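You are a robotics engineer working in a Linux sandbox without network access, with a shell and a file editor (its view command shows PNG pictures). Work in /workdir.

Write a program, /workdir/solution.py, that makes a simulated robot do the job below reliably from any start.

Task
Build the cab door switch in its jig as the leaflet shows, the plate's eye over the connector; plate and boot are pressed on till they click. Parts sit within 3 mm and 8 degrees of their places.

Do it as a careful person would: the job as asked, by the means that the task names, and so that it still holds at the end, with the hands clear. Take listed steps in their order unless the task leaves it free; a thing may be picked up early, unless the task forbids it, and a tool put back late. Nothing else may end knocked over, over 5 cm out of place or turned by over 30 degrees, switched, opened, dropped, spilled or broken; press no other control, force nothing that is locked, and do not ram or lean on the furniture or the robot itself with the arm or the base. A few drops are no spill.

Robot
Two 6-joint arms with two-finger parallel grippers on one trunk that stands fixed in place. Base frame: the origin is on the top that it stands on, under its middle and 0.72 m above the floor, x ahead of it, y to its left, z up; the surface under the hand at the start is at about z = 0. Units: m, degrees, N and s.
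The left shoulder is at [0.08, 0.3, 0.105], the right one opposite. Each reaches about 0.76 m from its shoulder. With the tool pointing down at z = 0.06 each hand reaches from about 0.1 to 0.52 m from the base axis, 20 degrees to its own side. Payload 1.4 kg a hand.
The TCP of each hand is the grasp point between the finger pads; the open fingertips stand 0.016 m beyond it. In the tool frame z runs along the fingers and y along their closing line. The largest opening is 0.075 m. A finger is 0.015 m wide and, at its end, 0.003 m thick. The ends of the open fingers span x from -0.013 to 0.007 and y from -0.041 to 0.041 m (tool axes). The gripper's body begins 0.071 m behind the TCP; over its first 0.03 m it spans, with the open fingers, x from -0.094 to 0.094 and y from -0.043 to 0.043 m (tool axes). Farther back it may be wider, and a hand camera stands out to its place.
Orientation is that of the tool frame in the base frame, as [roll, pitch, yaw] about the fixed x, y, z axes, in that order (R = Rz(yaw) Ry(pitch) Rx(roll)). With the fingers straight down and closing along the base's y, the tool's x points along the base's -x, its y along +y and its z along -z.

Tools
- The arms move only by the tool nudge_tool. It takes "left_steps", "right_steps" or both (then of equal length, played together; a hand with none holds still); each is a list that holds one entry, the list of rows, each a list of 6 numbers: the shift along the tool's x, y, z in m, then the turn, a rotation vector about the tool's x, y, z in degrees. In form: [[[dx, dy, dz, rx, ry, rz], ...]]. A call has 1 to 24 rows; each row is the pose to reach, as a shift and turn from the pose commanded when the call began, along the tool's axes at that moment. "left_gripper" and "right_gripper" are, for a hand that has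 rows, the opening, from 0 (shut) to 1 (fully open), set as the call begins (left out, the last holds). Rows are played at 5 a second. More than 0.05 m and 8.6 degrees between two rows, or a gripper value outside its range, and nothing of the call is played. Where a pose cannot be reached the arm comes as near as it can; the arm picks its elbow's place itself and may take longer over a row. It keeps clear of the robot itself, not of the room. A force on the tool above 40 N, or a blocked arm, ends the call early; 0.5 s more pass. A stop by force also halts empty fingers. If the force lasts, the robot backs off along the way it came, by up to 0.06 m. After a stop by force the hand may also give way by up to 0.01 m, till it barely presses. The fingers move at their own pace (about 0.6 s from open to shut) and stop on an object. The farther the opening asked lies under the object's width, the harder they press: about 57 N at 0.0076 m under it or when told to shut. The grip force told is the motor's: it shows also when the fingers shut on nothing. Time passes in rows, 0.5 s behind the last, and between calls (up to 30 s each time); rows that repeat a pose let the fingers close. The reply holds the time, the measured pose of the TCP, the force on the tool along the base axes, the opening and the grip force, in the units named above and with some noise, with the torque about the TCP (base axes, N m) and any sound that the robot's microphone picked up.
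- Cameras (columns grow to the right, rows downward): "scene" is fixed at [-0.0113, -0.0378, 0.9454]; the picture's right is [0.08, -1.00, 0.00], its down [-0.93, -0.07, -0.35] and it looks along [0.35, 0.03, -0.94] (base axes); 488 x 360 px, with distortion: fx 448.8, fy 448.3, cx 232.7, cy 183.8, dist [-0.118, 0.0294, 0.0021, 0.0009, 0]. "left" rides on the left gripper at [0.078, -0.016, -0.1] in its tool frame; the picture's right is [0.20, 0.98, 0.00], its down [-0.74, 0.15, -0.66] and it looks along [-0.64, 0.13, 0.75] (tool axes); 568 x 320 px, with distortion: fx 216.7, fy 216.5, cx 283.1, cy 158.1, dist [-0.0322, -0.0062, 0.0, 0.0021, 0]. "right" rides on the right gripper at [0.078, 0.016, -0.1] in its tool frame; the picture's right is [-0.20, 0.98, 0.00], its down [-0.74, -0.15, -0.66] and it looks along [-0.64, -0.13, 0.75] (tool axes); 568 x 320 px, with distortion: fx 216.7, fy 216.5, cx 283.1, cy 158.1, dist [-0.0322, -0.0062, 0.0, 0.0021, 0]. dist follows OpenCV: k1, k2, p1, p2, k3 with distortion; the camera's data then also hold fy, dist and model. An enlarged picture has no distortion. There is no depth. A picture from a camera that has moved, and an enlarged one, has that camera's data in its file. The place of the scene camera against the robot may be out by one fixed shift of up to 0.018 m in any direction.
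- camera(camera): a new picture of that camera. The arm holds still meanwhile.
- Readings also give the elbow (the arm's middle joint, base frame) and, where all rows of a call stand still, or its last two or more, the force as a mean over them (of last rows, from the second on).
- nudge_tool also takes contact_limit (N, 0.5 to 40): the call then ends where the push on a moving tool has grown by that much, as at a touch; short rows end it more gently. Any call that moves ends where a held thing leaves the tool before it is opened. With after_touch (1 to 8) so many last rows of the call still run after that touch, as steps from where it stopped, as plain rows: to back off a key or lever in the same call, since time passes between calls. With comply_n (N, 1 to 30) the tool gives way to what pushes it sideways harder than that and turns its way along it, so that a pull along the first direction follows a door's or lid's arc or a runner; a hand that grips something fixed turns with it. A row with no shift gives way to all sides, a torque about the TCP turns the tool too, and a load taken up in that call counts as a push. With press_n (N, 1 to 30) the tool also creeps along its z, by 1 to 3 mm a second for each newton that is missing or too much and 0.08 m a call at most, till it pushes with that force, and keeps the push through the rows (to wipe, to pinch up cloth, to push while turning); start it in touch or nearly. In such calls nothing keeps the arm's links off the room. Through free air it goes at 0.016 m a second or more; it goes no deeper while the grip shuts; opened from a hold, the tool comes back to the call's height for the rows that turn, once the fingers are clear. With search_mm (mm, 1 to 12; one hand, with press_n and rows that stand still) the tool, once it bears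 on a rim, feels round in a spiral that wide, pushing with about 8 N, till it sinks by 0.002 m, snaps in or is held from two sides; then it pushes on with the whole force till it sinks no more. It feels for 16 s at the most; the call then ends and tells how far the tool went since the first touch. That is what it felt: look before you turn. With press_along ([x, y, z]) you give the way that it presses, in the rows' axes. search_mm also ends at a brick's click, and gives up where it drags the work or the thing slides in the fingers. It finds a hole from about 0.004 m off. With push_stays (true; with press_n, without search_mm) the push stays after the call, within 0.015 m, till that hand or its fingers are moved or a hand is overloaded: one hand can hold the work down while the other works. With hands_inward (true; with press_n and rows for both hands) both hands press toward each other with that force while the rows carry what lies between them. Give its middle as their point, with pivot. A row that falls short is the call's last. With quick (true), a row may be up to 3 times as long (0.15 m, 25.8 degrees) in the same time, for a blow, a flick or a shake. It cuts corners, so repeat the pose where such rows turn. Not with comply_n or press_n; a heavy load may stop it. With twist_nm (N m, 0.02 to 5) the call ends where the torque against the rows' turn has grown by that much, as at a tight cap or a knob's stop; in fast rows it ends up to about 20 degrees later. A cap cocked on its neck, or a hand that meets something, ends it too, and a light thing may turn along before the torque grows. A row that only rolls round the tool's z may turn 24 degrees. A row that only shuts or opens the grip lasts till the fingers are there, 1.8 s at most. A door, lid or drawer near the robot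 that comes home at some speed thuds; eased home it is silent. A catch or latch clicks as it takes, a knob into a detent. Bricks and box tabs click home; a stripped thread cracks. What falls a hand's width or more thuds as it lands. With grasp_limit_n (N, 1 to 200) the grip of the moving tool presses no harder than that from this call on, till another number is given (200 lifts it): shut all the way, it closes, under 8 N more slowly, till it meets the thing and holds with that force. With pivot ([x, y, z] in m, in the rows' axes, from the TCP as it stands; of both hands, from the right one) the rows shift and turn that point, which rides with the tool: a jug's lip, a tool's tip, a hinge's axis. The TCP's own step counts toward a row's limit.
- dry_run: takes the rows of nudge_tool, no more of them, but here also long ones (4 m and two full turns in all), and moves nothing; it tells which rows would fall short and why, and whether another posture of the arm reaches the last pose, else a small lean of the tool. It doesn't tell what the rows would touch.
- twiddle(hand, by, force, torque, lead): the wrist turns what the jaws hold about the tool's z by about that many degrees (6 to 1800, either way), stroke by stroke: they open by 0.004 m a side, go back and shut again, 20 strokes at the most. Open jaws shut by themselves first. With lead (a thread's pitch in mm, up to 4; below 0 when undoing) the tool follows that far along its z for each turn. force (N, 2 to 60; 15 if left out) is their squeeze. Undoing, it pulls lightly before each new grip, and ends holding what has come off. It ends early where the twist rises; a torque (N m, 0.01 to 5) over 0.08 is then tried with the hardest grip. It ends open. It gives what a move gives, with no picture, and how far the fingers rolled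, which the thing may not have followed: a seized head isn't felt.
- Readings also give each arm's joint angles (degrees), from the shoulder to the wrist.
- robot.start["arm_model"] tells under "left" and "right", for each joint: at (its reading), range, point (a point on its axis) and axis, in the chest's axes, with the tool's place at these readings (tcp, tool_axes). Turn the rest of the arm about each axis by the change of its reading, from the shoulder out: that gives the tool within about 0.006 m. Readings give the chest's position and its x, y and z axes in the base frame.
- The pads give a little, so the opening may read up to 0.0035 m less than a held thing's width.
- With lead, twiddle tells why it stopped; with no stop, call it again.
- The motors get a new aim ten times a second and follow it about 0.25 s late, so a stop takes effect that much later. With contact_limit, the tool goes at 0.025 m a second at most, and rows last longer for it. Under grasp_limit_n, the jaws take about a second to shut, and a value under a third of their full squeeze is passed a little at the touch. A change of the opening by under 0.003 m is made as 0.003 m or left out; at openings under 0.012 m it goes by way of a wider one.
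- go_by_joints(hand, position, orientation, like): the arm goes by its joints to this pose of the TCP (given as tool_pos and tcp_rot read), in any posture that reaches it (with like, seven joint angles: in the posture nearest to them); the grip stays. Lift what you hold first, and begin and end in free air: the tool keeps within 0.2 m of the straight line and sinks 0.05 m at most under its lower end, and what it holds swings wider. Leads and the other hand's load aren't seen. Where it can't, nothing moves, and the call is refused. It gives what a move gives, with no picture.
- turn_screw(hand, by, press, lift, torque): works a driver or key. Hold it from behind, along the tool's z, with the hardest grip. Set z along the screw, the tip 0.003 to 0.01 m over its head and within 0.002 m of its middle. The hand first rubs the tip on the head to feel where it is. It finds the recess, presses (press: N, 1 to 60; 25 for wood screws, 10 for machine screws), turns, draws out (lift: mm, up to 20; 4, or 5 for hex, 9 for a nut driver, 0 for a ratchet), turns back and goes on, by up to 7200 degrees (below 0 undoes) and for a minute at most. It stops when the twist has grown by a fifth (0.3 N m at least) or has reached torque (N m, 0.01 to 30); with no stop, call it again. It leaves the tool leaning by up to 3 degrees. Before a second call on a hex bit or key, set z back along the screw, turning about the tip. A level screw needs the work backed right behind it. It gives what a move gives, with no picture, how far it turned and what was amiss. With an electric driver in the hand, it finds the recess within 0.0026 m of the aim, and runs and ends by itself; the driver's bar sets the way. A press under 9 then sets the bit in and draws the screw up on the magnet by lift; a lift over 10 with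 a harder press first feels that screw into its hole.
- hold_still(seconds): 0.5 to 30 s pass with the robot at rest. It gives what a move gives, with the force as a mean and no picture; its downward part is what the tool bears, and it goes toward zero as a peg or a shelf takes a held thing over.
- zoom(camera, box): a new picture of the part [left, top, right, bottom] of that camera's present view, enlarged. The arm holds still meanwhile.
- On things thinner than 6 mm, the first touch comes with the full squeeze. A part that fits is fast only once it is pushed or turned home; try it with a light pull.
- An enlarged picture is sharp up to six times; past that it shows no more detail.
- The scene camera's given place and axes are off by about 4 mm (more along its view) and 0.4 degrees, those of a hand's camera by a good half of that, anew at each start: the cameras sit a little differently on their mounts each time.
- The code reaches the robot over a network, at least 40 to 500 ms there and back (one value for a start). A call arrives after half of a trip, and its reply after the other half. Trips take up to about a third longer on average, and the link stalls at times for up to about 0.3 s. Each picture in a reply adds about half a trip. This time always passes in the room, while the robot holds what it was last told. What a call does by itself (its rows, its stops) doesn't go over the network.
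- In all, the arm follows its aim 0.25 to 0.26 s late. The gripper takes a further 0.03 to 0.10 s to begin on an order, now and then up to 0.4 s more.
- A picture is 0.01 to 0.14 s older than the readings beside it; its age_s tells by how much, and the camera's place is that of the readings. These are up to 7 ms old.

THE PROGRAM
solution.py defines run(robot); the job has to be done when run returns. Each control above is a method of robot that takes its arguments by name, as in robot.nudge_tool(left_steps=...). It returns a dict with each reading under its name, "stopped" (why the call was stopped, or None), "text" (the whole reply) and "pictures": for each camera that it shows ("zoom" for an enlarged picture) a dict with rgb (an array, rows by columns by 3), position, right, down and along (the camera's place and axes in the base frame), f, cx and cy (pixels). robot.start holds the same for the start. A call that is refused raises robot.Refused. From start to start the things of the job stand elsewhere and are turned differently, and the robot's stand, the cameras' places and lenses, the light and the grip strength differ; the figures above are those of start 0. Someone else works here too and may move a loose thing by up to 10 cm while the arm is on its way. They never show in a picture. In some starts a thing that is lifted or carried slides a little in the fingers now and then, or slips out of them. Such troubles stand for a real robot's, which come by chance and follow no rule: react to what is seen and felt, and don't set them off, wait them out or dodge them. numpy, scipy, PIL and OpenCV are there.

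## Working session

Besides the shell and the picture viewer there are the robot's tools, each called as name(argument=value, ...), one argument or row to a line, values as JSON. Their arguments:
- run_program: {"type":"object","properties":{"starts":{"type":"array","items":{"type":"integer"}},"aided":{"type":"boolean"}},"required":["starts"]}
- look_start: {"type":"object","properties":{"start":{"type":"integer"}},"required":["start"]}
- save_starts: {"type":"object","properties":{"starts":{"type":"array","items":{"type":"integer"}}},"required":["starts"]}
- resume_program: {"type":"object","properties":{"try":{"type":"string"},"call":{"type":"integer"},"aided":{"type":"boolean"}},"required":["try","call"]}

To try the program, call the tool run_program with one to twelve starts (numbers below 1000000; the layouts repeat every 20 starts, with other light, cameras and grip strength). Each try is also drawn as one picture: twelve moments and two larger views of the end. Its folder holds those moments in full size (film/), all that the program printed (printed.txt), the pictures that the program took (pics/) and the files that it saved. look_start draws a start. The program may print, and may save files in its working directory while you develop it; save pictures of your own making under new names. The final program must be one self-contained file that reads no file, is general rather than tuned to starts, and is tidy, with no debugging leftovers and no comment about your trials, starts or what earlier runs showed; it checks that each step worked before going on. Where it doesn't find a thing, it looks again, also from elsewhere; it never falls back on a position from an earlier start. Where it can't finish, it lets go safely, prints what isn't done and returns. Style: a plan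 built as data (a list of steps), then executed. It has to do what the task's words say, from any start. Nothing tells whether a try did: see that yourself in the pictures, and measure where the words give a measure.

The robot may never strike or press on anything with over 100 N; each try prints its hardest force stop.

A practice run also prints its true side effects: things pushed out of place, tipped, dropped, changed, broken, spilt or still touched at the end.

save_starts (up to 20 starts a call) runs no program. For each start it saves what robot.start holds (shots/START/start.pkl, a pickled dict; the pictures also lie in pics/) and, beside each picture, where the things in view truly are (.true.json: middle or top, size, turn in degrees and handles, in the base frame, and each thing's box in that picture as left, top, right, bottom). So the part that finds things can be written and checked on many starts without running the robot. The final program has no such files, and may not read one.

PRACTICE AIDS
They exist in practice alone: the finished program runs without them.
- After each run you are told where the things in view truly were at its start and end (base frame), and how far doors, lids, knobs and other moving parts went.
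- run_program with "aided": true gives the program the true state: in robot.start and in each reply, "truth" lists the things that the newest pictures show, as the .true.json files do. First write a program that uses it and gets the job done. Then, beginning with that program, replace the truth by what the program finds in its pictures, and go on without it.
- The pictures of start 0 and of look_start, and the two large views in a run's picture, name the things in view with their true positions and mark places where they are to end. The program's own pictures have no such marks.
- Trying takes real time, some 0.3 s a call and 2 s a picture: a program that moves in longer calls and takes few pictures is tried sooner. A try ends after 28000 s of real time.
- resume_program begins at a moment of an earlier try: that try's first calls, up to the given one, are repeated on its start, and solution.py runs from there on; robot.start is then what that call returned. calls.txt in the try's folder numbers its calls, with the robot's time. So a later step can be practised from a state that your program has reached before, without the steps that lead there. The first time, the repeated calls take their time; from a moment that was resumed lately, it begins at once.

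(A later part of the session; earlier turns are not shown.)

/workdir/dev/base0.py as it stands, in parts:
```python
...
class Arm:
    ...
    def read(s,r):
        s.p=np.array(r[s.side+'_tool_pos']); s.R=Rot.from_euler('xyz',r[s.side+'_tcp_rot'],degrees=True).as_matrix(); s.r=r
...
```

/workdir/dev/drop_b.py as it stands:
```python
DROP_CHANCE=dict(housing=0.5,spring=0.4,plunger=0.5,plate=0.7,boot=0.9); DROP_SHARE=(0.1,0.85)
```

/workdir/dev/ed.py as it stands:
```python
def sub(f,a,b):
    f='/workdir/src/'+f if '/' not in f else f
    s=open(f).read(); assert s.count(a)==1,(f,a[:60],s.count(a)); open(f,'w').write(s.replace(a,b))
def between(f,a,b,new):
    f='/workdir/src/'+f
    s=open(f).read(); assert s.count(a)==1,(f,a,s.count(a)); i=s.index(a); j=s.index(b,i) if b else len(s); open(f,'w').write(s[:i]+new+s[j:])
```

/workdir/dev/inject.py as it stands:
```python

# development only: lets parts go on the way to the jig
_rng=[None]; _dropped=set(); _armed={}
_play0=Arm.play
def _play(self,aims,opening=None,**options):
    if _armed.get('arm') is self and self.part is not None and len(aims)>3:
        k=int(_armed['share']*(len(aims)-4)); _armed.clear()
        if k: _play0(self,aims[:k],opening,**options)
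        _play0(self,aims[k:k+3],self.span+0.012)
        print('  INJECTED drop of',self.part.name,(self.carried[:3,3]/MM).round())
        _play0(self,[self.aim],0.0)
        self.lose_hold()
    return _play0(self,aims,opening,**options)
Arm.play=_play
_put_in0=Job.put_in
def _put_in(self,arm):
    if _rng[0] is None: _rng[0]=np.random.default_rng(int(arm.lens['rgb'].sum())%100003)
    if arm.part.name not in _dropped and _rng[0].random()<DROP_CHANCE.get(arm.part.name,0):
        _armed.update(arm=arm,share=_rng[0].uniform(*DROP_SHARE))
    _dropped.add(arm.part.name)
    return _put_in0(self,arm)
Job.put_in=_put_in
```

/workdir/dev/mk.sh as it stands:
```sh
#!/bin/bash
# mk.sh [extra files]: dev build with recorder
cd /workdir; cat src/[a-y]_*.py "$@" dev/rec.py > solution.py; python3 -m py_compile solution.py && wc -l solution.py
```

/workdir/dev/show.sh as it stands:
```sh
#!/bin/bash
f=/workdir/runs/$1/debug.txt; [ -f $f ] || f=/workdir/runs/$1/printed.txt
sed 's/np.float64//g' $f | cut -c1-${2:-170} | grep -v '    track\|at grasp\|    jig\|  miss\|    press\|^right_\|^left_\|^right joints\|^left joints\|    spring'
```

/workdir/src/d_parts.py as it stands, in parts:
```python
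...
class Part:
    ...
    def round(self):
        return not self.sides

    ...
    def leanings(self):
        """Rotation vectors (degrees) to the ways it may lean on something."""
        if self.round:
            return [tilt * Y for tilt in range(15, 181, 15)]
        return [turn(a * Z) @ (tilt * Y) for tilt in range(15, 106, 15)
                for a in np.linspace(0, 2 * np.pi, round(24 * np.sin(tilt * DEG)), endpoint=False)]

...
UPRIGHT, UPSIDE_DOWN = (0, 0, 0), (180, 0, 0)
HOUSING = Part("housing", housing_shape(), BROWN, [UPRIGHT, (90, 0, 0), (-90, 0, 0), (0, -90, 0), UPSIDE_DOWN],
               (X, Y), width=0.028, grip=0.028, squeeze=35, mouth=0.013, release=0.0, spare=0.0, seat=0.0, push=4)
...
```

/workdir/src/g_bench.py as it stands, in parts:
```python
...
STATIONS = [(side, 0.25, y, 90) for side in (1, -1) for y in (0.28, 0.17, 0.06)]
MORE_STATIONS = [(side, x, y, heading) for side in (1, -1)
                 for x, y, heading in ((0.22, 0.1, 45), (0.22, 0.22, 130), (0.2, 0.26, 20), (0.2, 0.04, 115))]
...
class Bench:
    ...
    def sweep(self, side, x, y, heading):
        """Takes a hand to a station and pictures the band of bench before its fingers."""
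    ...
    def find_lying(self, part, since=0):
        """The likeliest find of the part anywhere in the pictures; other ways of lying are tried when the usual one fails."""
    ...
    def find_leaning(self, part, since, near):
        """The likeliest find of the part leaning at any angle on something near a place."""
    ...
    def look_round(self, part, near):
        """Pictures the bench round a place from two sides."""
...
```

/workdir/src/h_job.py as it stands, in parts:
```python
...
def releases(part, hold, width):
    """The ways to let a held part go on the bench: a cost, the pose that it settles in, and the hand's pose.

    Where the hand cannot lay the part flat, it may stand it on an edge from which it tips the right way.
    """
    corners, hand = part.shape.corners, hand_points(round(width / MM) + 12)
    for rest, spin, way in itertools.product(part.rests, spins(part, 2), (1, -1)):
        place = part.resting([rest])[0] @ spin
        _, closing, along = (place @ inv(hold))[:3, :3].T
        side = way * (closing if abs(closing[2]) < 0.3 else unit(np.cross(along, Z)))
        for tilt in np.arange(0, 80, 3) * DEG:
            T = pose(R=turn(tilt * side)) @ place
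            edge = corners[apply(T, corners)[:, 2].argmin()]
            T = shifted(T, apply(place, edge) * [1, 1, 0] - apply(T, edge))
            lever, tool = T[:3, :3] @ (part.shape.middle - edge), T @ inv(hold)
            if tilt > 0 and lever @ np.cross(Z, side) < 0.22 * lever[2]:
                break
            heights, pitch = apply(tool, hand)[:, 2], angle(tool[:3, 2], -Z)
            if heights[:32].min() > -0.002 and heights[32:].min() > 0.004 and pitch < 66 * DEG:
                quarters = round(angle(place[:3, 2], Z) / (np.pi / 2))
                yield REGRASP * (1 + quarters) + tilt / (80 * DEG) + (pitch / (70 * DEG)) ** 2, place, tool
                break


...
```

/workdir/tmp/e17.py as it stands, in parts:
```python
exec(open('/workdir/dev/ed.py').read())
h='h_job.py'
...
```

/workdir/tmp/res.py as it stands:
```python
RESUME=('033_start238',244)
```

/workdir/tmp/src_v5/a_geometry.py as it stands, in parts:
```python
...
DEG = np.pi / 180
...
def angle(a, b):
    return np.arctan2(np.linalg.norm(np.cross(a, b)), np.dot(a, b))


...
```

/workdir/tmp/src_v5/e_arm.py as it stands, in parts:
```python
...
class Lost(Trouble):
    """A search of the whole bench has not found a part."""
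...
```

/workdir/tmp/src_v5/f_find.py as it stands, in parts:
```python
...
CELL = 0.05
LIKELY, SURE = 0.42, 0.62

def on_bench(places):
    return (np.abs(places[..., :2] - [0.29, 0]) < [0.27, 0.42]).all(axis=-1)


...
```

```bash
cd /workdir; cp -r src tmp/src_v6; cat dev/ed.py; python3 - <<'E'
exec(open('/workdir/dev/ed.py').read())
sub('src/d_parts.py','[UPRIGHT, (90, 0, 0), (-90, 0, 0), (0, -90, 0), UPSIDE_DOWN]','[UPRIGHT, (90, 0, 0), (-90, 0, 0), (0, -90, 0), (0, 132, 0), UPSIDE_DOWN]')
sub('src/d_parts.py','for tilt in range(15, 106, 15)','for tilt in range(15, 166, 15)')
sub('src/h_job.py','quarters = round(angle(place[:3, 2], Z) / (np.pi / 2))','quarters = np.searchsorted([45, 120], angle(place[:3, 2], Z) / DEG)')
sub('src/f_find.py','LIKELY, SURE = 0.42, 0.62','FAINT, LIKELY, SURE = 0.24, 0.42, 0.62')
E
sed -n 270,318p src/h_job.py
```

```text
def sub(f,a,b):
    f='/workdir/src/'+f if '/' not in f else f
    s=open(f).read(); assert s.count(a)==1,(f,a[:60],s.count(a)); open(f,'w').write(s.replace(a,b))
def between(f,a,b,new):
    f='/workdir/src/'+f
    s=open(f).read(); assert s.count(a)==1,(f,a,s.count(a)); i=s.index(a); j=s.index(b,i) if b else len(s); open(f,'w').write(s[:i]+new+s[j:])
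        self.travel(arm, grasp.above(part), grasp.opening)
        for back in (above + 0.007, above / 2, 0, 0, 0, 0, 0):
            if not self.track(part, belief, self.close_look(arm, part, 0.01), 0.007) and back < above / 2:
                raise Trouble(f"the {part.name} is no longer under the hand")
            goal = shifted(grasp.tool, apply(belief.pose, point) - apply(grasp.place, point))
            miss = difference(inv(goal) @ arm.tool, np.eye(4)) / STEP
            print('  at grasp',miss.round(1),arm.force)
            if np.linalg.norm(arm.force) > 7:
                arm.glide(arm.tool @ pose(-0.001 * Z))
                break
            if np.all(np.abs(miss) < [2.2, 2.0, 2.2, 4, 4, 4]):
                break
            arm.glide(goal @ pose(back * Z), contact_limit=14)
        if np.any(np.abs(miss) > [3.5, 3.5, 6.5 if part.round else 4.5, 6, 6, 6]):
            raise Trouble(f"the fingers do not get round the {part.name}")

    def close_on(self, part, grasp):
        """Shuts the fingers, which bring the part square between them, and lifts it."""
        arm = grasp.arm
        if not grasp.firm:
            arm.press(apply(self.loose[part], grasp.point), 8, 0.004)
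        hold = inv(arm.tool) @ self.loose[part]
        side = unit(Y - hold[1, 2] * hold[:3, 2]) if part.round else (hold @ inv(grasp.place) @ grasp.tool)[:3, 1]
        R = turn_onto(side, Y) @ hold[:3, :3]
        hold = pose(apply(hold, grasp.point) * [1, 0, 1] - R @ grasp.point, R)
        arm.grip(0, part.squeeze)
        print('  opening',round(arm.opening/MM,1),arm.reply[arm.side+'_grasp_force'])
        if not min(0.6 * grasp.width, grasp.width - 0.0035) < arm.opening < grasp.width + 0.003:
            raise Trouble(f"the fingers did not close squarely on the {part.name}")
        arm.part, arm.hold, arm.span = part, hold, arm.opening
        del self.loose[part]
        self.lift(arm, 0.035)

    # Letting go

    def let_go(self, arm):
        """Opens the fingers a little and draws them off."""
        part, arm.part = arm.part, None
        if part is not None:
            arm.grip(arm.span + 0.014)
        arm.glide(shifted(arm.tool, 0.045 * unit(Z - arm.tool[:3, 2])))

    def set_down(self, arm):
        cost, place, tool = self.best_release(arm)
        print('set down',arm.part.name,round(cost,2),(place[:3,3]/MM).round(),round(bearing(place[:3,0])/DEG),round(angle(place[:3,2],Z)/DEG),'from',round(angle((tool@arm.hold)[:3,2],Z)/DEG),'pitch',round(angle(tool[:3,2],-Z)/DEG))
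        self.park(self.other(arm))
        self.travel(arm, shifted(tool, 0.02 * Z))
        arm.glide(shifted(tool, -0.002 * Z), 0.003)
        self.loose[arm.part] = place
```

```bash
cd /workdir; python3 - <<'E'
exec(open('/workdir/dev/ed.py').read())
between('g_bench.py','    def comb(self, part, near, stations, since):',None,'''    def review(self, part, since, near):
        """The likeliest find of the part lying anywhere in the pictures, or leaning near a place."""
        best = self.find_lying(part, since)
        return best if best[0] > SURE else max(best, self.find_leaning(part, since, near), key=first)

    def comb(self, part, near, stations, since):
        """Sweeps from one station after another, the nearest first, and gives the likeliest find; a faint one gets a close look."""
        for station in sorted(stations, key=lambda s: (s[0] * near[1] < 0, abs(s[0] * (s[2] + 0.03) - near[1]))):
            self.sweep(*station)
            best = self.find_lying(part, len(self.pictures) - 2)
            if best[0] > SURE:
                return best
        best = self.review(part, since, near)
        if FAINT < best[0] <= LIKELY:
            since, near = len(self.pictures), best[1][:3, 3]
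            self.look_round(part, near)
            best = self.review(part, since, near)
        return best

    def search(self, part, near):
        """Looks afresh for a part: round a place, and then over the whole bench."""
        since = len(self.pictures)
        if on_bench(near):
            self.look_round(part, near)
        value, T = self.find_lying(part, since)
        for stations, enough in ((STATIONS, SURE), (MORE_STATIONS, LIKELY)):
            if value <= enough:
                value, T = self.comb(part, near, stations, since)
        if value <= LIKELY:
            raise Lost(f"the {part.name} is nowhere to be seen")
        self.loose[part] = T
''')
E
cat dev/rec.py | head -70; sed -n 75,90p runs/035_start253/calls.txt | cut -c1-150; sed -n 328,338p runs/035_start256/calls.txt | cut -c1-150
```

```text
import pickle as _pickle, traceback as _tb, time as _time
class _Rec:
    def __init__(s,robot):
        s._r=robot; s.Refused=robot.Refused; s.log=[]; s.old=[]
        if 'RESUME' in globals():
            s.old=_pickle.load(open('/workdir/runs/%s/log.pkl'%RESUME[0],'rb'))[:RESUME[1]+1]
            s.start=s._old()
        else:
            s.start=robot.start; s._add('start',{},robot.start)
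    def _old(s):
        e=s.old[len(s.log)]; s.log.append(e); r=dict(e['r'])
        r['pictures']={c:{**p,'rgb':cv2.imdecode(np.frombuffer(p['png'],np.uint8),1)} for c,p in r['pictures'].items()}
        if len(s.log)==len(s.old): print('--- live from',len(s.log),r['clock'],s._r.start['clock'])
        return r
    def _add(s,name,kw,r):
        o={k:v for k,v in r.items() if k!='pictures'}
        o['pictures']={c:{**{k:v for k,v in p.items() if k!='rgb'},'png':cv2.imencode('.png',np.ascontiguousarray(p['rgb']))[1].tobytes()} for c,p in r.get('pictures',{}).items()}
        s.log.append(dict(tag=name,kw=kw,r=o))
    def __getattr__(s,name):
        def call(**kw):
            if len(s.log)<len(s.old): return s._old()
            r=getattr(s._r,name)(**kw); s._add(name,kw,r); return r
        return call
_inner_run=run
def run(robot):
    r=_Rec(robot); t=_time.process_time()
    import io,contextlib
    buf=io.StringIO()
    try:
        with contextlib.redirect_stdout(buf): _inner_run(r)
    except Exception: print(_tb.format_exc()[-700:])
    finally:
        open('debug.txt','w').write(buf.getvalue()); ls=['','']+buf.getvalue().split('\n'); print('EXC',buf.getvalue().count('EXCEPTION'),'troubles',sum(l.startswith('  the ') or l.startswith('  no ') for l in ls),ls[-2][:60])
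        _pickle.dump(r.log,open('log.pkl','wb')); print('calls',len(r.log),'pics',sum(len(e['r']['pictures']) for e in r.log),'cpu',round(_time.process_time()-t))
75 142.7 s dry_run
76 144.6 s nudge_tool
77 144.9 s dry_run
78 150.3 s nudge_tool
79 151.6 s nudge_tool
80 153.7 s nudge_tool
81 154.7 s nudge_tool
82 155.0 s dry_run
83 157.1 s nudge_tool
84 157.2 s dry_run
85 159.9 s nudge_tool
86 160.4 s dry_run
87 165.9 s nudge_tool
88 166.9 s nudge_tool
89 167.1 s zoom
90 167.3 s zoom
328 481.8 s dry_run
329 483.0 s nudge_tool
330 484.2 s nudge_tool
331 486.8 s nudge_tool
332 488.0 s nudge_tool
333 488.2 s dry_run
334 491.0 s nudge_tool
335 491.5 s dry_run
336 496.9 s nudge_tool
337 497.9 s nudge_tool
338 498.0 s zoom
```

```bash
cd /workdir; echo "RESUME=('035_start253',81)" > tmp/res.py; bash dev/mk.sh tmp/res.py dev/drop_b.py dev/inject.py
```

```text
2266 solution.py
```

resume_program(
  try="035_start253",
  call=81,
  aided=true,
)

```text
start 253: the program ran to its end; ended at 1729 s after 853 calls; force stops 0; side effects: none; picture: runs/036_start253/film.png
truly, at the start (base frame, m): brown switch housing middle [0.187, -0.074, 0.018], turned 124.0 degrees; coil spring middle [0.278, -0.008, 0.013], turned 36.0 degrees; white plunger middle [0.228, -0.13, 0.015], turned 38.0 degrees; steel switch plate middle [0.273, 0.237, 0.006], turned 113.0 degrees; black rubber boot middle [0.289, 0.057, 0.011], turned -8.0 degrees; boot tip middle [0.256, 0.288, 0.018], slid to 0.0 (shut 0.0, open 0.004); grey switch cover middle [0.268, 0.283, 0.008], turned -22.0 degrees; boot tip middle [0.278, 0.38, 0.018], slid to 0.0 (shut 0.0, open 0.004); grey switch cover middle [0.292, 0.381, 0.008], turned 6.0 degrees; grey switch cover middle [0.191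, 0.308, 0.008], turned 11.0 degrees; grey switch cover middle [0.182, 0.373, 0.008], turned -10.0 degrees; boot tip middle [0.168, 0.375, 0.018], slid to 0.0 (shut 0.0, open 0.004); small kit board middle [0.195, 0.179, 0.011], turned -96.0 degrees; red thumb screw middle [0.318, 0.49, 0.024], turned -90.0 degrees; red thumb screw middle [0.318, 0.53, 0.024], turned -90.0 degrees; screw holder middle [0.318, 0.55, 0.008], turned -90.0 degrees
truly, at the end (base frame, m): brown switch housing middle [0.218, 0.062, 0.03], turned -90.0 degrees; coil spring middle [0.219, 0.069, 0.031], turned -104.0 degrees; steel switch plate middle [0.218, 0.052, 0.047], turned -90.0 degrees; black rubber boot middle [0.218, 0.07, 0.061], turned -97.0 degrees; boot tip middle [0.256, 0.288, 0.018], slid to 0.0 (shut 0.0, open 0.004); boot tip middle [0.168, 0.375, 0.018], slid to 0.0 (shut 0.0, open 0.004); grey switch cover middle [0.191, 0.308, 0.008], turned 11.0 degrees; boot tip middle [0.278, 0.38, 0.018], slid to 0.0 (shut 0.0, open 0.004); grey switch cover middle [0.182, 0.373, 0.008], turned -10.0 degrees; grey switch cover middle [0.268, 0.283, 0.008], turned -22.0 degrees; grey switch cover middle [0.292, 0.381, 0.008], turned 6.0 degrees; small kit board middle [0.195, 0.179, 0.011], turned -96.0 degrees; red thumb screw middle [0.318, 0.49, 0.024], turned -90.0 degrees; red thumb screw middle [0.318, 0.53, 0.024], turned -90.0 degrees; screw holder middle [0.318, 0.55, 0.008], turned -90.0 degrees; red thumb screw middle [0.318, 0.57, 0.024], turned -90.0 degrees
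truly, parts that move: boot tip slides from 0 (shut) to 4 (open) mm: 0 at the start, 0 to 0 on the way, 0 at the end
EXC 0 troubles 9 The switch is built.
calls 935 pics 243 cpu 418
```

```bash
cd /workdir; cat dev/brief.sh; grep -v "^    \|candidates .* \[\]\|  miss\|  fit\|  watch\|at grasp\|dipped\|lowered\|  dry" runs/036_start253/debug.txt | cut -c1-190 | head -130
```

```text
#!/bin/bash
bash /workdir/dev/show.sh $1 ${2:-130} | grep -v '  fit\|examine\|lowered\|dipped\|candidates\|  opening\|watch\|touch'
find the jig 0.0 0.0
measure the arms against the jig 42.2 26.7
  leaflet 0.35 -0.05 0.4 1439 0.0
  leaflet 0.35 -0.04 0.4 1799 0.0
find the parts 64.6 83.0
  candidates housing [(0.77, [192.0, -81.0, 0.0], 1), (0.39, [186.0, -66.0, 0.0], 1)]
  candidates spring [(0.98, [279.0, -9.0, -2.0], 0), (0.39, [283.0, -22.0, 7.0], 90)]
  candidates plunger [(0.91, [228.0, -130.0, 0.0], 1), (0.34, [281.0, 224.0, 3.0], 2)]
  candidates plate [(0.88, [280.0, 222.0, 8.0], 11), (0.53, [279.0, 223.0, 9.0], 1)]
  candidates boot [(0.83, [290.0, 58.0, -1.0], 3), (0.26, [238.0, 159.0, 9.0], 1)]
put the housing into the pocket 64.6 83.0
  examine housing [(0.65, [190.0, -80.0, 6.0], 0, 125), (0.5, [190.0, -80.0, 41.0], 179, -145)]
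  examine housing [(0.7, [189.0, -80.0, 6.0], 1, 125), (0.57, [189.0, -80.0, 42.0], 178, 126)]
grasp housing left 0.26 [189. -80.  46.] tilt 0 head -146
  opening 27.2 31.3
  INJECTED drop of housing [208.  17.  39.]
  the housing has slipped out of the fingers
--- live from 82 154.7 154.7
sits housing None False
  candidates housing [(0.81, [193.0, -49.0, 36.0], 134)]
  examine housing [(0.81, [194.0, -52.0, 35.0], 134, 158), (0.33, [211.0, -57.0, 38.0], 133, -18)]
  examine housing [(0.87, [194.0, -51.0, 35.0], 133, 159), (0.44, [211.0, -58.0, 36.0], 135, -24)]
grasp housing right 9.16 [213. -59.  27.] tilt 1 head -23
  opening 27.5 32.1
set down housing 14.47 [ 140. -133.   34.] -90 132 from 132 pitch 1
  examine housing [(0.8, [137.0, -87.0, 42.0], 179, -89), (0.63, [137.0, -87.0, 42.0], 179, 1)]
  examine housing [(0.73, [136.0, -85.0, 43.0], 179, -89), (0.62, [137.0, -88.0, 6.0], 1, -89)]
grasp housing left 8.13 [136. -78.  24.] tilt 40 head -89
  opening 27.4 29.7
set down housing 9.35 [ 163. -131.   14.] -150 90 from 119 pitch 51
  examine housing [(0.74, [163.0, -121.0, 15.0], 90, -121), (0.48, [176.0, -129.0, 32.0], 177, -125)]
  examine housing [(0.74, [163.0, -121.0, 15.0], 90, -121), (0.46, [163.0, -120.0, 14.0], 89, 59)]
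grasp housing right 6.67 [ 185. -134.   26.] tilt 12 head -31
  opening 27.4 32.6
set down housing 8.27 [277. -91.  14.] 60 90 from 90 pitch 11
  examine housing [(0.76, [277.0, -94.0, 13.0], 90, 64), (0.47, [259.0, -85.0, 39.0], 175, 63)]
  examine housing [(0.8, [277.0, -94.0, 13.0], 90, 64), (0.48, [259.0, -85.0, 39.0], 175, 63)]
grasp housing right 2.19 [245. -77.  20.] tilt 45 head -27
  the housing is no longer under the hand
  examine housing [(0.69, [274.0, -93.0, 17.0], 90, 64), (0.46, [274.0, -93.0, 16.0], 90, -117)]
  examine housing [(0.76, [274.0, -93.0, 19.0], 90, 64), (0.47, [261.0, -87.0, 35.0], 177, 63)]
grasp housing left 2.48 [242. -78.  26.] tilt 45 head -26
  opening 27.7 32.7
   !! left stopped in row 19 (left hand): the held thing left the tool; the commanded pose is now the measured one 
  the housing has slipped out of the fingers
  candidates housing [(0.41, [281.0, 8.0, -1.0], 1), (0.36, [300.0, 14.0, -0.0], 2)]
  candidates housing [(0.77, [284.0, -5.0, 14.0], 90), (0.5, [275.0, 30.0, 14.0], 90)]
  examine housing [(0.76, [282.0, -5.0, 17.0], 90, 15), (0.48, [273.0, 29.0, 17.0], 90, 15)]
  examine housing [(0.81, [282.0, -5.0, 17.0], 90, 15), (0.49, [273.0, 29.0, 17.0], 90, 15)]
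grasp housing left 6.73 [272.  30.  26.] tilt 45 head -75
  the fingers do not get round the housing
  examine housing [(0.74, [283.0, -5.0, 15.0], 91, 14), (0.5, [275.0, 30.0, 14.0], 90, 14)]
  examine housing [(0.81, [282.0, -4.0, 16.0], 91, 14), (0.49, [275.0, 30.0, 14.0], 90, 14)]
grasp housing right 9.62 [275.  23.  27.] tilt 1 head -256
  opening 27.4 31.6
set down housing 8.45 [153. -59.  14.] -120 90 from 90 pitch 1
  examine housing [(0.77, [153.0, -60.0, 15.0], 90, -119), (0.44, [185.0, -77.0, 15.0], 90, -119)]
  examine housing [(0.78, [153.0, -60.0, 15.0], 90, -119), (0.41, [185.0, -77.0, 15.0], 90, 84)]
grasp housing right 2.34 [185. -77.  23.] tilt 45 head -209
  opening 27.4 31.9
sits housing [ 0.6 -0.4  0.7 -1.8 -1.3 -0.3] False
put the spring into the bore 631.4 611.2
  examine spring [(0.0, [315.0, -42.0, -0.0], 2, 0), (0.0, [331.0, -50.0, 7.0], 90, 150)]
  the spring is not where it was seen
  candidates spring [(0.93, [314.0, -39.0, -4.0], 1), (0.5, [303.0, -41.0, 8.0], 89)]
  examine spring [(0.87, [315.0, -39.0, -4.0], 1, 0), (0.56, [306.0, -48.0, 6.0], 90, -133)]
  examine spring [(0.93, [315.0, -39.0, -4.0], 1, 0), (0.35, [306.0, -48.0, 6.0], 90, -133)]
grasp spring right 0.1 [313. -39.  30.] tilt 0 head 90
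  opening 13.1 13.9
  INJECTED drop of spring [220.  70.  74.]
  the spring has slipped out of the fingers
sits spring None False
  candidates spring [(0.31, [290.0, 57.0, 1.0], 1), (0.28, [284.0, 47.0, 6.0], 89)]
  candidates spring [(0.66, [309.0, 33.0, 7.0], 90), (0.34, [296.0, 46.0, 5.0], 90)]
  examine spring [(0.56, [310.0, 34.0, 6.0], 91, -150), (0.48, [313.0, 37.0, 1.0], 2, 0)]
  examine spring [(0.77, [310.0, 35.0, 6.0], 91, -151), (0.52, [314.0, 38.0, 1.0], 1, 0)]
grasp spring right 3.56 [309.  29.  19.] tilt 45 head 28
  opening 13.1 14.3
sits spring [0. 0. 0. 0. 0. 0.] False
put the plunger on the spring 822.4 812.0
  examine plunger [(0.64, [242.0, -126.0, 9.0], 98, -159)]
  examine plunger [(0.71, [241.0, -124.0, 10.0], 98, -161), (0.36, [256.0, -118.0, -3.0], 4, 0)]
grasp plunger right 6.06 [ 264. -116.   17.] tilt 0 head 21
  opening 11.2 10.4
set down plunger 8.48 [232. -37.   9.] 120 97 from 97 pitch 0
  examine plunger [(0.64, [233.0, -36.0, 8.0], 96, 118)]
  examine plunger [(0.73, [232.0, -37.0, 9.0], 93, 117), (0.32, [244.0, -58.0, -1.0], 3, 0)]
grasp plunger right 0.73 [246. -63.  18.] tilt 29 head -61
  opening 10.8 14.2
sits plunger [-0.4 -0.3  0.7  0.4 -0.5  0. ] False
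put the plate on, its eye over the connector 962.1 953.2
  examine plate [(0.7, [279.0, 222.0, 8.0], 11, 113), (0.52, [279.0, 222.0, 10.0], 169, 113)]
  examine plate [(0.79, [279.0, 221.0, 9.0], 11, 113), (0.56, [279.0, 222.0, 10.0], 169, 113)]
grasp plate left 4.03 [278. 225.  27.] tilt 11 head 13
  opening 16.6 40.8
set down plate 3.55 [199. -59.  11.] 30 12 from 12 pitch 12
  examine plate [(0.69, [204.0, -55.0, 10.0], 12, 31), (0.57, [204.0, -55.0, 13.0], 169, 31)]
  examine plate [(0.79, [203.0, -55.0, 13.0], 12, 31), (0.58, [204.0, -55.0, 13.0], 169, 31)]
grasp plate left 0.27 [203. -55.  22.] tilt 0 head 31
  opening 33.5 44.1
  INJECTED drop of plate [212.  23.  77.]
  the plate has slipped out of the fingers
sits plate None False
  candidates plate [(0.61, [221.0, -28.0, 9.0], 173)]
  candidates plate [(0.37, [220.0, -28.0, 7.0], 7)]
  candidates plate [(0.75, [220.0, -30.0, 6.0], 175), (0.37, [220.0, -28.0, 7.0], 7)]
  examine plate [(0.76, [221.0, -27.0, 7.0], 174, -12)]
  examine plate [(0.81, [221.0, -27.0, 7.0], 174, -12), (0.42, [219.0, -28.0, 8.0], 6, -11)]
grasp plate left 8.15 [213. -28.  20.] tilt 40 head -11
  opening 33.7 43.6
   !! left stopped in row 5 (left hand): the held thing left the tool; the commanded pose is now the measured one 
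  the plate has slipped out of the fingers
  candidates plate [(0.39, [220.0, -23.0, 6.0], 7)]
  candidates plate [(0.77, [221.0, -23.0, 7.0], 174), (0.39, [220.0, -23.0, 6.0], 7)]
  examine plate [(0.75, [219.0, -21.0, 8.0], 175, -16), (0.34, [217.0, -22.0, 9.0], 6, -15)]
  examine plate [(0.81, [218.0, -24.0, 10.0], 173, -15), (0.4, [220.0, -24.0, 3.0], 13, -14)]
grasp plate left 9.74 [217. -24.  24.] tilt 1 head -15
  opening 33.5 43.7
set down plate 14.73 [140. -32.   9.] -90 172 from 172 pitch 1
  examine plate [(0.77, [142.0, -32.0, 12.0], 175, -90)]
  examine plate [(0.79, [142.0, -32.0, 12.0], 175, -90), (0.38, [140.0, -31.0, 11.0], 3, -89)]
grasp plate left 5.57 [140. -26.  23.] tilt 40 head -90
  opening 33.7 44.4
set down plate 5.15 [ 172. -100.   11.] 0 12 from 78 pitch 56
  examine plate [(0.73, [166.0, -89.0, 12.0], 12, -1), (0.57, [166.0, -89.0, 12.0], 11, 179)]
  examine plate [(0.8, [165.0, -89.0, 15.0], 12, -1), (0.61, [166.0, -89.0, 12.0], 11, 179)]
grasp plate left 0.22 [165. -89.  23.] tilt 0 head -1
  opening 33.5 44.0
sits plunger [-0.5 -0.  -0.  -0.  -0.5  0. ] False
sits plate [-0.4 -0.3  0.8  0.   0.1  0.3] True
```

```bash
cd /workdir; echo "RESUME=('035_start256',332)" > tmp/res.py; bash dev/mk.sh tmp/res.py dev/drop_b.py dev/inject.py
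```

```text
2266 solution.py
```

resume_program(
  try="035_start256",
  call=332,
  aided=true,
)

```text
start 256: the program ran to its end; ended at 837 s after 158 calls; force stops 0; side effects: none; picture: runs/037_start256/film.png
truly, at the start (base frame, m): brown switch housing middle [0.187, -0.143, 0.018], turned -101.0 degrees; coil spring middle [0.245, -0.128, 0.013], turned -120.0 degrees; white plunger middle [0.226, 0.004, 0.015], turned -22.0 degrees; steel switch plate middle [0.368, 0.181, 0.006], turned -131.0 degrees; black rubber boot middle [0.384, -0.01, 0.011], turned -52.0 degrees; boot tip middle [0.378, 0.28, 0.018], slid to 0.0 (shut 0.0, open 0.004); grey switch cover middle [0.392, 0.281, 0.008], turned 6.0 degrees; boot tip middle [0.403, 0.231, 0.018], slid to 0.0 (shut 0.0, open 0.004); red thumb screw middle [0.418, 0.39, 0.024], turned -90.0 degrees; grey switch cover middle [0.416, 0.226, 0.008], turned -22.0 degrees; red thumb screw middle [0.418, 0.43, 0.024], turned -90.0 degrees; grey switch cover middle [0.282, 0.273, 0.008], turned -10.0 degrees; grey switch cover middle [0.291, 0.208, 0.008], turned 11.0 degrees; screw holder middle [0.418, 0.45, 0.008], turned -90.0 degrees; red thumb screw middle [0.418, 0.47, 0.024], turned -90.0 degrees; small kit board middle [0.342, 0.122, 0.011], turned -96.0 degrees
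truly, at the end (base frame, m): brown switch housing middle [0.318, -0.038, 0.03], turned -90.0 degrees; steel switch plate middle [0.318, -0.048, 0.047], turned -90.0 degrees; black rubber boot middle [0.318, -0.03, 0.061], turned 75.0 degrees; grey switch cover middle [0.282, 0.273, 0.008], turned -10.0 degrees; grey switch cover middle [0.291, 0.208, 0.008], turned 11.0 degrees; boot tip middle [0.378, 0.28, 0.018], slid to 0.0 (shut 0.0, open 0.004); grey switch cover middle [0.392, 0.281, 0.008], turned 6.0 degrees; red thumb screw middle [0.418, 0.39, 0.024], turned -90.0 degrees; boot tip middle [0.403, 0.231, 0.018], slid to 0.0 (shut 0.0, open 0.004); red thumb screw middle [0.418, 0.43, 0.024], turned -90.0 degrees; grey switch cover middle [0.416, 0.226, 0.008], turned -22.0 degrees; red thumb screw middle [0.418, 0.47, 0.024], turned -90.0 degrees; screw holder middle [0.418, 0.45, 0.008], turned -90.0 degrees; small kit board middle [0.342, 0.122, 0.011], turned -96.0 degrees; blue door switch middle [0.277, 0.641, 0.018], turned -90.0 degrees; switch plunger middle [0.321, 0.655, 0.038], slid to 0.0 (shut 0.0, open 0.008)
truly, parts that move: boot tip slides from 0 (shut) to 4 (open) mm: 0 at the start, 0 to 0 on the way, 0 at the end; switch plunger slides from 0 (shut) to 8 (open) mm: 0 at the start, 0 to 0 on the way, 0 at the end
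EXC 0 troubles 3 The switch is built.
calls 491 pics 144 cpu 178
```

```bash
cd /workdir; cat src/a_geometry.py src/b_shapes.py src/c_fit.py
```

```text
import copy
import heapq
import itertools
from dataclasses import dataclass, field, replace
from functools import cached_property, lru_cache
from operator import itemgetter

import cv2
import numpy as np
from scipy.ndimage import maximum_filter1d
from scipy.optimize import least_squares
from scipy.spatial import ConvexHull
from scipy.spatial.distance import cdist
from scipy.spatial.transform import Rotation

MM = 1e-3
DEG = np.pi / 180
STEP = np.repeat([MM, DEG], 3)
X, Y, Z = np.eye(3)
first = itemgetter(0)


# ---------------------------------------------------------------- poses (4 x 4 matrices)

def unit(v):
    return v / np.maximum(np.linalg.norm(v, axis=-1, keepdims=True), 1e-12)


def turn(vector):
    return cv2.Rodrigues(np.asarray(vector, float))[0]


def turn_vector(R):
    return Rotation.from_matrix(R).as_rotvec()


def turn_onto(a, b):
    """The smallest rotation that takes direction a to direction b."""
    axis = np.cross(a, b)
    if np.linalg.norm(axis) < 1e-9:
        axis = np.cross(a, [0.48, 0.6, 0.64])
    return turn(unit(axis) * angle(a, b))


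def angle(a, b):
    return np.arctan2(np.linalg.norm(np.cross(a, b)), np.dot(a, b))


def bearing(v):
    return np.arctan2(v[1], v[0])


def wrap(a):
    return (a + np.pi) % (2 * np.pi) - np.pi


def pose(position=(0, 0, 0), R=np.eye(3)):
    T = np.eye(4)
    T[:3, :3], T[:3, 3] = R, position
    return T


def inv(T):
    return pose(-T[:3, :3].T @ T[:3, 3], T[:3, :3].T)


def apply(T, points):
    return np.asarray(points, float) @ T[:3, :3].T + T[:3, 3]


def shifted(T, shift):
    return pose(T[:3, 3] + shift, T[:3, :3])


def moved(T, step):
    """T shifted by step[:3] and turned about its own origin by step[3:], in the outer axes."""
    return pose(T[:3, 3] + step[:3], turn(step[3:]) @ T[:3, :3])


def difference(A, B):
    """The step with moved(B, step) == A."""
    return np.r_[A[:3, 3] - B[:3, 3], turn_vector(A[:3, :3] @ B[:3, :3].T)]


def with_spin(T, like):
    """T turned about its own z axis so that it faces as nearly as may be as the other pose does."""
    return pose(T[:3, 3], turn_onto(like[:3, 2], T[:3, 2]) @ like[:3, :3])


def axes_along(z, y):
    """The rotation with this z axis whose y axis is as near as may be to y."""
    x = unit(np.cross(y, z))
    return np.c_[x, np.cross(unit(z), x), unit(z)]


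def hand_axes(heading, pitch=0.0, roll=0.0):
    """Fingers down, camera looking towards heading; pitch swings the fingertips that way."""
    return turn(heading * Z) @ turn(-pitch * Y) @ turn(roll * X) @ np.diag([-1.0, 1, -1])


# ---------------------------------------------------------------- shapes

class Shape:
    """The edges, round outlines, convex pieces and some inner points of a thing. Built in mm, kept in m.

    An edge point shows where its two faces look to different sides of the line of sight; a sharp
    edge is given two opposite faces, so that it always shows. The first marks edge points are
    those that tell the thing from others with a like outline.
    """

    def __init__(self, spacing=1.5):
        self.spacing = spacing
        self.edges = np.zeros((0, 4, 3))
        self.round = np.zeros((0, 6))
        self.corners = np.zeros((0, 3))
        self.inner = np.zeros((0, 3))
        self.solids = []
        self.marks = 0

    @property
    def middle(self):
        return (self.corners.min(axis=0) + self.corners.max(axis=0)) / 2

    def shares(self, length):
        n = max(2, int(round(length / self.spacing)))
        return (np.arange(n)[:, None] + 0.5) / n

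    def add(self, points, tangents, faces):
        self.edges = np.vstack([self.edges, np.stack(np.broadcast_arrays(points * MM, unit(tangents), *faces), 1)])

    def line(self, *corners, faces=(Z, -Z)):
        for a, b in zip(np.array(corners, float), np.array(corners[1:], float)):
            self.add(a + self.shares(np.linalg.norm(b - a)) * (b - a), b - a, faces)

    def loop(self, outline, z):
        self.line(*[(x, y, z) for x, y in list(outline) + [outline[0]]])

    def ring(self, radius, z, x=0.0, y=0.0, arc=(0, 360), slopes=((0, 1), (0, -1))):
        a = (arc[0] + (arc[1] - arc[0]) * self.shares(radius * (arc[1] - arc[0]) * DEG)) * DEG
        out = np.cos(a) * X + np.sin(a) * Y
        self.add([x, y, z] + radius * out, np.cross(Z, out), [nr * out + nz * Z for nr, nz in slopes])

    def solid(self, corners):
        corners = np.array(corners, float) * MM
        hull = ConvexHull(corners)
        self.solids.append(np.unique(hull.equations.round(7), axis=0))
        self.corners = np.vstack([self.corners, corners])
        spots = np.random.default_rng(0).uniform(hull.min_bound, hull.max_bound, (min(int(hull.area * 1e5), 200), 3))
        self.inner = np.vstack([self.inner, spots[(spots @ hull.equations[:, :3].T + hull.equations[:, 3]).max(axis=1) < -0.5 * MM]])

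    def block(self, xs, ys, zs, edges=True):
        self.solid(list(itertools.product(xs, ys, zs)))
        if edges:
            outline = rectangle(xs, ys)
            for z in zs:
                self.loop(outline, z)
            for x, y in outline:
                self.line((x, y, zs[0]), (x, y, zs[1]))

    def post(self, profile, x=0.0, y=0.0):
        a = np.arange(16) * np.pi / 8
        self.solid([(x + r * np.cos(b), y + r * np.sin(b), z) for r, z in profile for b in a])

    def lathe(self, profile, x=0.0, y=0.0):
        """A convex body of revolution about an upright axis; profile is (radius, z) from the bottom up."""
        self.post(profile, x, y)
        profile = np.array(profile, float)
        sides = np.diff(profile, axis=0)
        slopes = np.vstack([(0, -1), unit(sides[:, ::-1] * [1, -1]), (0, 1)])
        for k, (radius, z) in enumerate(profile):
            self.ring(radius, z, x, y, slopes=slopes[k:k + 2])
        for start, side, slope in zip(profile, sides, slopes[1:]):
            along = start + self.shares(np.linalg.norm(side)) * side
            self.round = np.vstack([self.round, np.c_[along * MM, np.tile([x * MM, y * MM, *slope], (len(along), 1))]])

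    def outline(self, eye):
        """Edge points and their directions as seen from eye, and which of them show."""
        r, z, x, y, nr, nz = np.repeat(self.round, 2, axis=0).T
        cos = (r * nr - nz * (eye[2] - z)) / np.maximum(nr * np.hypot(eye[0] - x, eye[1] - y), 1e-9)
        a = np.arctan2(eye[1] - y, eye[0] - x) + np.arccos(np.clip(cos, -1, 1)) * np.tile([1, -1], len(self.round))
        rim = np.c_[x + r * np.cos(a), y + r * np.sin(a), z]
        along = unit(np.cross(np.c_[nr * np.cos(a), nr * np.sin(a), nz], rim - eye))
        points, tangents, face, other_face = self.edges.transpose(1, 0, 2)
        shows = (face * (eye - points)).sum(axis=1) * (other_face * (eye - points)).sum(axis=1) <= 0
        return np.vstack([points, rim]), np.vstack([tangents, along]), np.r_[shows, np.abs(cos) < 1]

    def hides(self, eye, points, grow=-0.15 * MM):
        """Which points lie behind or inside the shape, grown by the given margin."""
        hidden, rays = np.zeros(len(points), bool), (points - eye).T
        for planes in self.solids:
            gap = (planes[:, :3] @ eye + planes[:, 3] - grow)[:, None]
            rate = planes[:, :3] @ rays
            if ((gap > 0) & (gap + rate > 0)).all(axis=1).any():
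                continue
            t = -gap / np.where(np.abs(rate) < 1e-12, 1e-12, rate)
            hidden |= np.where(rate < 0, t, 0).max(axis=0) < np.minimum(np.where(rate >= 0, t, 1).min(axis=0), 1)
        return hidden

    def gap_to(self, points):
        """A lower bound of each point's distance from the shape; negative inside."""
        return np.min([(p[:, :3] @ points.T + p[:, 3:]).max(axis=0) for p in self.solids], axis=0)


class Squashed:
    """A shape as it looks when stretched by a factor along each of its axes."""

    def __init__(self, shape, factors):
        self.shape, self.factors = shape, factors
        self.middle, self.marks = shape.middle * factors, shape.marks

    def outline(self, eye):
        points, tangents, shows = self.shape.outline(eye / self.factors)
        return points * self.factors, tangents * self.factors, shows

    def hides(self, eye, points):
        return self.shape.hides(eye / self.factors, points / self.factors)


def rectangle(xs, ys):
    return [(xs[0], ys[0]), (xs[1], ys[0]), (xs[1], ys[1]), (xs[0], ys[1])]


# ---------------------------------------------------------------- pictures and edge fitting

BORDER = 80


def pick_pixels(image, pixels):
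    if np.size(pixels) == 0:
        return np.zeros((0, image.shape[2]))
    flat = np.asarray(pixels, np.float32).reshape(len(pixels), -1, 2)
    values = cv2.remap(image, flat, None, cv2.INTER_LINEAR, borderMode=cv2.BORDER_REPLICATE)
    return values.reshape(np.shape(pixels)[:-1] + image.shape[2:])


class View:
    """A picture with its camera's pose (x right, y down, z along the view); blockers are (shape, pose, margin)."""

    def __init__(self, picture, camera, blockers=()):
        self.picture = picture
        self.rgb = np.ascontiguousarray(picture["rgb"][:, :, :3])
        self.f, self.centre = picture["f"], np.array([picture["cx"], picture["cy"]])
        self.size = np.array(self.rgb.shape[1::-1])
        self.camera = camera
        self.blockers = list(blockers)
        self.blurs, self.maps, self.fills = {}, {}, {}

    @cached_property
    def tone(self):
        return np.log(self.rgb.astype(np.float32) + 20)

    @property
    def eye(self):
        return self.camera[:3, 3]

    def project(self, points):
        p = (np.asarray(points) - self.eye) @ self.camera[:3, :3]
        return self.centre + self.f * p[..., :2] / np.maximum(p[..., 2:], 1e-3)

    def rays(self, pixels):
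        p = (np.atleast_2d(pixels) - self.centre) / self.f
        return unit(np.c_[p, np.ones(len(p))] @ self.camera[:3, :3].T)

    def on_level(self, pixels, z):
        """Where the pixels' rays meet the level plane at height z."""
        rays = self.rays(pixels)
        return self.eye + rays * (z - self.eye[2]) / np.minimum(rays[:, 2:], -1e-3)

    def inside(self, pixels, margin=3):
        return np.all((pixels > margin) & (pixels < self.size - 1 - margin), axis=-1)

    def open_to(self, points, anywhere=False):
        """Which points are in the picture (or anywhere) with nothing known in front of them."""
        seen = self.inside(self.project(points)) | anywhere
        for shape, T, grow in self.blockers:
            back = inv(T)
            seen[seen] = ~shape.hides(apply(back, self.eye), apply(back, points[seen]), grow)
        return seen

    def scale(self, point):
        """Pixels per metre at a point."""
        return self.f / max((point - self.eye) @ self.camera[:3, 2], 0.02)

    def blurred(self, blur):
        if blur not in self.blurs:
            self.blurs[blur] = cv2.GaussianBlur(self.tone, (0, 0), blur)
        return self.blurs[blur]

    def sample(self, pixels, blur):
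        return pick_pixels(self.blurred(blur), pixels)

    @cached_property
    def qualities(self):
        r, g, b = cv2.split(self.blurred(0.6))
        detail = cv2.GaussianBlur(np.abs(r - cv2.GaussianBlur(self.tone[:, :, 0], (0, 0), 1.4)), (0, 0), 1.5)
        return np.dstack([g, r - b, g - (r + b) / 2, detail])

    @cached_property
    def corners(self):
        return sum(cv2.cornerMinEigenVal(channel, 7) for channel in cv2.split(self.blurred(1)))

    def colours(self, pixels):
        """Brightness, redness, greenness and the strength of fine detail at the pixels."""
        return pick_pixels(self.qualities, pixels)

    def filled(self, point):
        """The view with the gaps of a wire coil near the point filled in, so that it shows as one body."""
        size = 2 * int(1.7 * MM * self.scale(point) + 1) + 1
        if size not in self.fills:
            disc = cv2.getStructuringElement(cv2.MORPH_ELLIPSE, (size, size))
            tone = cv2.GaussianBlur(self.tone[:, :, 0], (0, 0), 0.6)
            closed, opened = (cv2.morphologyEx(tone, way, disc) for way in (cv2.MORPH_CLOSE, cv2.MORPH_OPEN))
            wiry = cv2.morphologyEx(np.minimum(closed - opened, 0.4), cv2.MORPH_CLOSE, disc)
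            self.fills[size] = np.dstack([0.6 * closed, 1.5 * wiry, 0 * wiry]), {}, {}
        view = copy.copy(self)
        view.tone, view.blurs, view.maps = self.fills[size]
        return view

    def edge_maps(self, scale):
        """How clear (in per cent) an edge of each of eight directions is near each pixel, at about a pixel a mm."""
        shrink = 1 / max(1, round(scale * MM / 0.65) / 2)
        if shrink not in self.maps:
            tone = cv2.resize(self.tone, None, fx=shrink, fy=shrink, interpolation=cv2.INTER_AREA)
            tone = cv2.GaussianBlur(tone, (0, 0), 0.7)
            gx, gy = (cv2.Sobel(tone, -1, dx, 1 - dx, scale=0.25) for dx in (1, 0))
            a, b = (gx * gx - gy * gy).sum(axis=2), 2 * (gx * gy).sum(axis=2)
            size = np.hypot(a, b) ** 0.5
            strength = np.clip((size - 0.025) / 0.12, 0, 1) * (size / (cv2.dilate(size, np.ones((3, 3))) + 1e-6))
            maps = [cv2.dilate(strength * ((1 + np.cos(np.arctan2(b, a) - k * np.pi / 4)) / 2) ** 4, np.ones((3, 3)))
                    for k in range(8)]
            maps = (100 * np.array(maps) - 50 * np.roll(maps, 4, axis=0)).astype(np.int8)
            self.maps[shrink] = np.pad(maps, ((0, 0), (BORDER, BORDER), (BORDER, BORDER)))
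        return shrink, self.maps[shrink]

    def edges_of(self, shape, T, anywhere=False):
        """The shape's visible edge points: indices, places, pixels and normals in the picture."""
        eye = apply(inv(T), self.eye)
        points, tangents, seen = shape.outline(eye)
        seen[seen] = ~shape.hides(eye, points[seen])
        index = np.flatnonzero(seen)
        index = index[self.open_to(apply(T, points[index]), anywhere)]
        places = apply(T, points[index])
        pixels = self.project(places)
        along = unit(self.project(places + 1e-4 * tangents[index] @ T[:3, :3].T) - pixels)
        return index, places, pixels, along[:, ::-1] * [1, -1]

    def steps(self, pixels, normals, reach, keep=4):
        """Offsets and strengths of the clearest steps in tone along each normal."""
        blur = 0.8 if reach < 10 else 1.5
        offsets = np.arange(-np.ceil(reach) - 2, np.ceil(reach) + 3)
        along = normals[:, ::-1] * [1, -1]
        line = pixels[:, None] + offsets[:, None] * normals[:, None]
        lanes = [self.sample(line + k * blur * along[:, None], blur) for k in (-2, 0, 2)]
        tones = sum(lanes) / 3
        across = np.linalg.norm(tones[:, 2:] - tones[:, :-2], axis=2) * blur
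        sideways = np.linalg.norm(lanes[2] - lanes[0], axis=2)[:, 1:-1] / 2
        before, mid, after = across[:, :-2], across[:, 1:-1], across[:, 2:]
        peak = (mid > before) & (mid >= after) & (mid > 1.5 * sideways[:, 1:-1]) & (mid > 0.035)
        where = offsets[2:-2] + 0.5 * (before - after) / np.minimum(before - 2 * mid + after, -1e-9)
        strength = np.where(peak, mid, 0)
        best = np.argsort(-strength, axis=1)[:, :keep]
        return np.take_along_axis(where, best, 1), np.take_along_axis(strength, best, 1)


@dataclass
class Fit:
    pose: np.ndarray
    score: float = 0.0
    seen: int = 0
    information: np.ndarray = field(default_factory=lambda: np.zeros((6, 6)))
    marks: float = 1.0


def match(where, strength, offset, width):
    """For each edge point the likeliest step near its present offset, and a weight for it."""
    likely = np.minimum(strength / 0.25, 1) ** 0.7 * np.exp(-0.5 * ((where - offset[:, None]) / width) ** 2)
    best = likely.argmax(axis=1)[:, None]
    return np.take_along_axis(where, best, 1)[:, 0], np.take_along_axis(likely, best, 1)[:, 0]


def fit_shape(shape, views, guess, spread, reaches=(4, 2, 1, 0.6), prior=None):
    """Fits a shape's edges to the views.

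    spread says how far each of the six coordinates may stray from the prior (the guess if none
    is given), or is a 6 x 6 information matrix. reaches are the search widths in mm, round by
    round. The score is the share of edge points that found a step in the picture.
    """
    prior = guess if prior is None else prior
    hold = spread if np.ndim(spread) == 2 else np.diag(1 / np.square(spread))
    T, result = guess, Fit(guess)
    for reach in reaches:
        parts, marks = [], []
        for view in views:
            index, places, pixels, normals = view.edges_of(shape, T)
            if len(places) < 8:
                continue
            marks += list(index < shape.marks)
            scale = view.scale(T[:3, 3])
            p = (places - view.eye) @ view.camera[:3, :3]
            depth = -(normals * p[:, :2]).sum(axis=1) / p[:, 2]
            push = view.f / p[:, 2:] * np.c_[normals, depth] @ view.camera[:3, :3].T
            width = max(reach * MM * scale, 2.0)
            parts.append((np.c_[push, np.cross(places - T[:3, 3], push)], width, scale,
                          *view.steps(pixels, normals, width)))
        if not parts:
            return Fit(guess)
        step, off = np.zeros(6), difference(T, prior)
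        for narrow in (0.6, 0.45, 0.35):
            information, pull = np.zeros((6, 6)), np.zeros(6)
            for J, width, scale, where, strength in parts:
                target, weight = match(where, strength, J @ step, narrow * width)
                weight = weight / (3 * max(narrow * width, 0.2 * MM * scale)) ** 2
                information += J.T @ (J * weight[:, None])
                pull += J.T @ (weight * target)
            step = np.linalg.solve(information + hold, pull - hold @ off)
        T = moved(T, step)
        hits = np.concatenate([
            ((np.abs(where - (J @ step)[:, None]) < max(0.3 * MM * scale, 0.9)) & (strength > 0.05)).any(axis=1)
            for J, width, scale, where, strength in parts])
        result = Fit(T, float(hits.mean()), len(hits), information, (hits[marks].sum() + 2) / (sum(marks) + 2))
    return result


def slides(reach, axes=(X, Y)):
    """A grid of shifts along two axes."""
    steps = np.linspace(-reach, reach, 2 * int(reach / (0.8 * MM)) + 1)
    return np.stack(np.meshgrid(steps, steps), -1).reshape(-1, 2) @ np.array(axes)


def scan(shape, views, poses, shifts, keep=3):
    """Slides the shape's outline over the views from each pose; gives the best (score, pose) pairs."""
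    found, moves = [], {}
    for T in poses:
        middle, totals, count = apply(T, shape.middle), np.zeros(len(shifts)), 0
        for view in views:
            _, _, pixels, normals = view.edges_of(shape, T, anywhere=True)
            if len(pixels) < 12:
                continue
            shrink, maps = view.edge_maps(view.scale(middle))
            key = (id(view), *middle.round(3))
            if key not in moves:
                move = (view.project(middle + shifts) - view.project(middle)) * shrink
                moves[key] = np.clip(np.round(move), 1 - BORDER, BORDER - 1).astype(int).T
            across, down = moves[key]
            size = (np.ptp(down) + 1, np.ptp(across) + 1)
            windows = np.lib.stride_tricks.sliding_window_view(maps, size, axis=(1, 2))
            bins = np.round(np.arctan2(normals[:, 1], normals[:, 0]) / (np.pi / 8)).astype(int) % 8
            u, v = (np.round((pixels + 0.5) * shrink - 0.5).astype(int) + BORDER + [across.min(), down.min()]).T
            near = (u >= 0) & (u < windows.shape[2]) & (v >= 0) & (v < windows.shape[1])
            total = windows[bins[near], v[near], u[near]].sum(axis=0, dtype=np.int32)
            total = cv2.GaussianBlur(total.astype(np.float32) / 100, (0, 0), 0.8)
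            totals += total[down - down.min(), across - across.min()]
            count += len(pixels)
        if count:
            found.append((totals.max() / count, shifted(T, shifts[totals.argmax()])))
    return sorted(found, key=lambda item: -item[0])[:keep]
```

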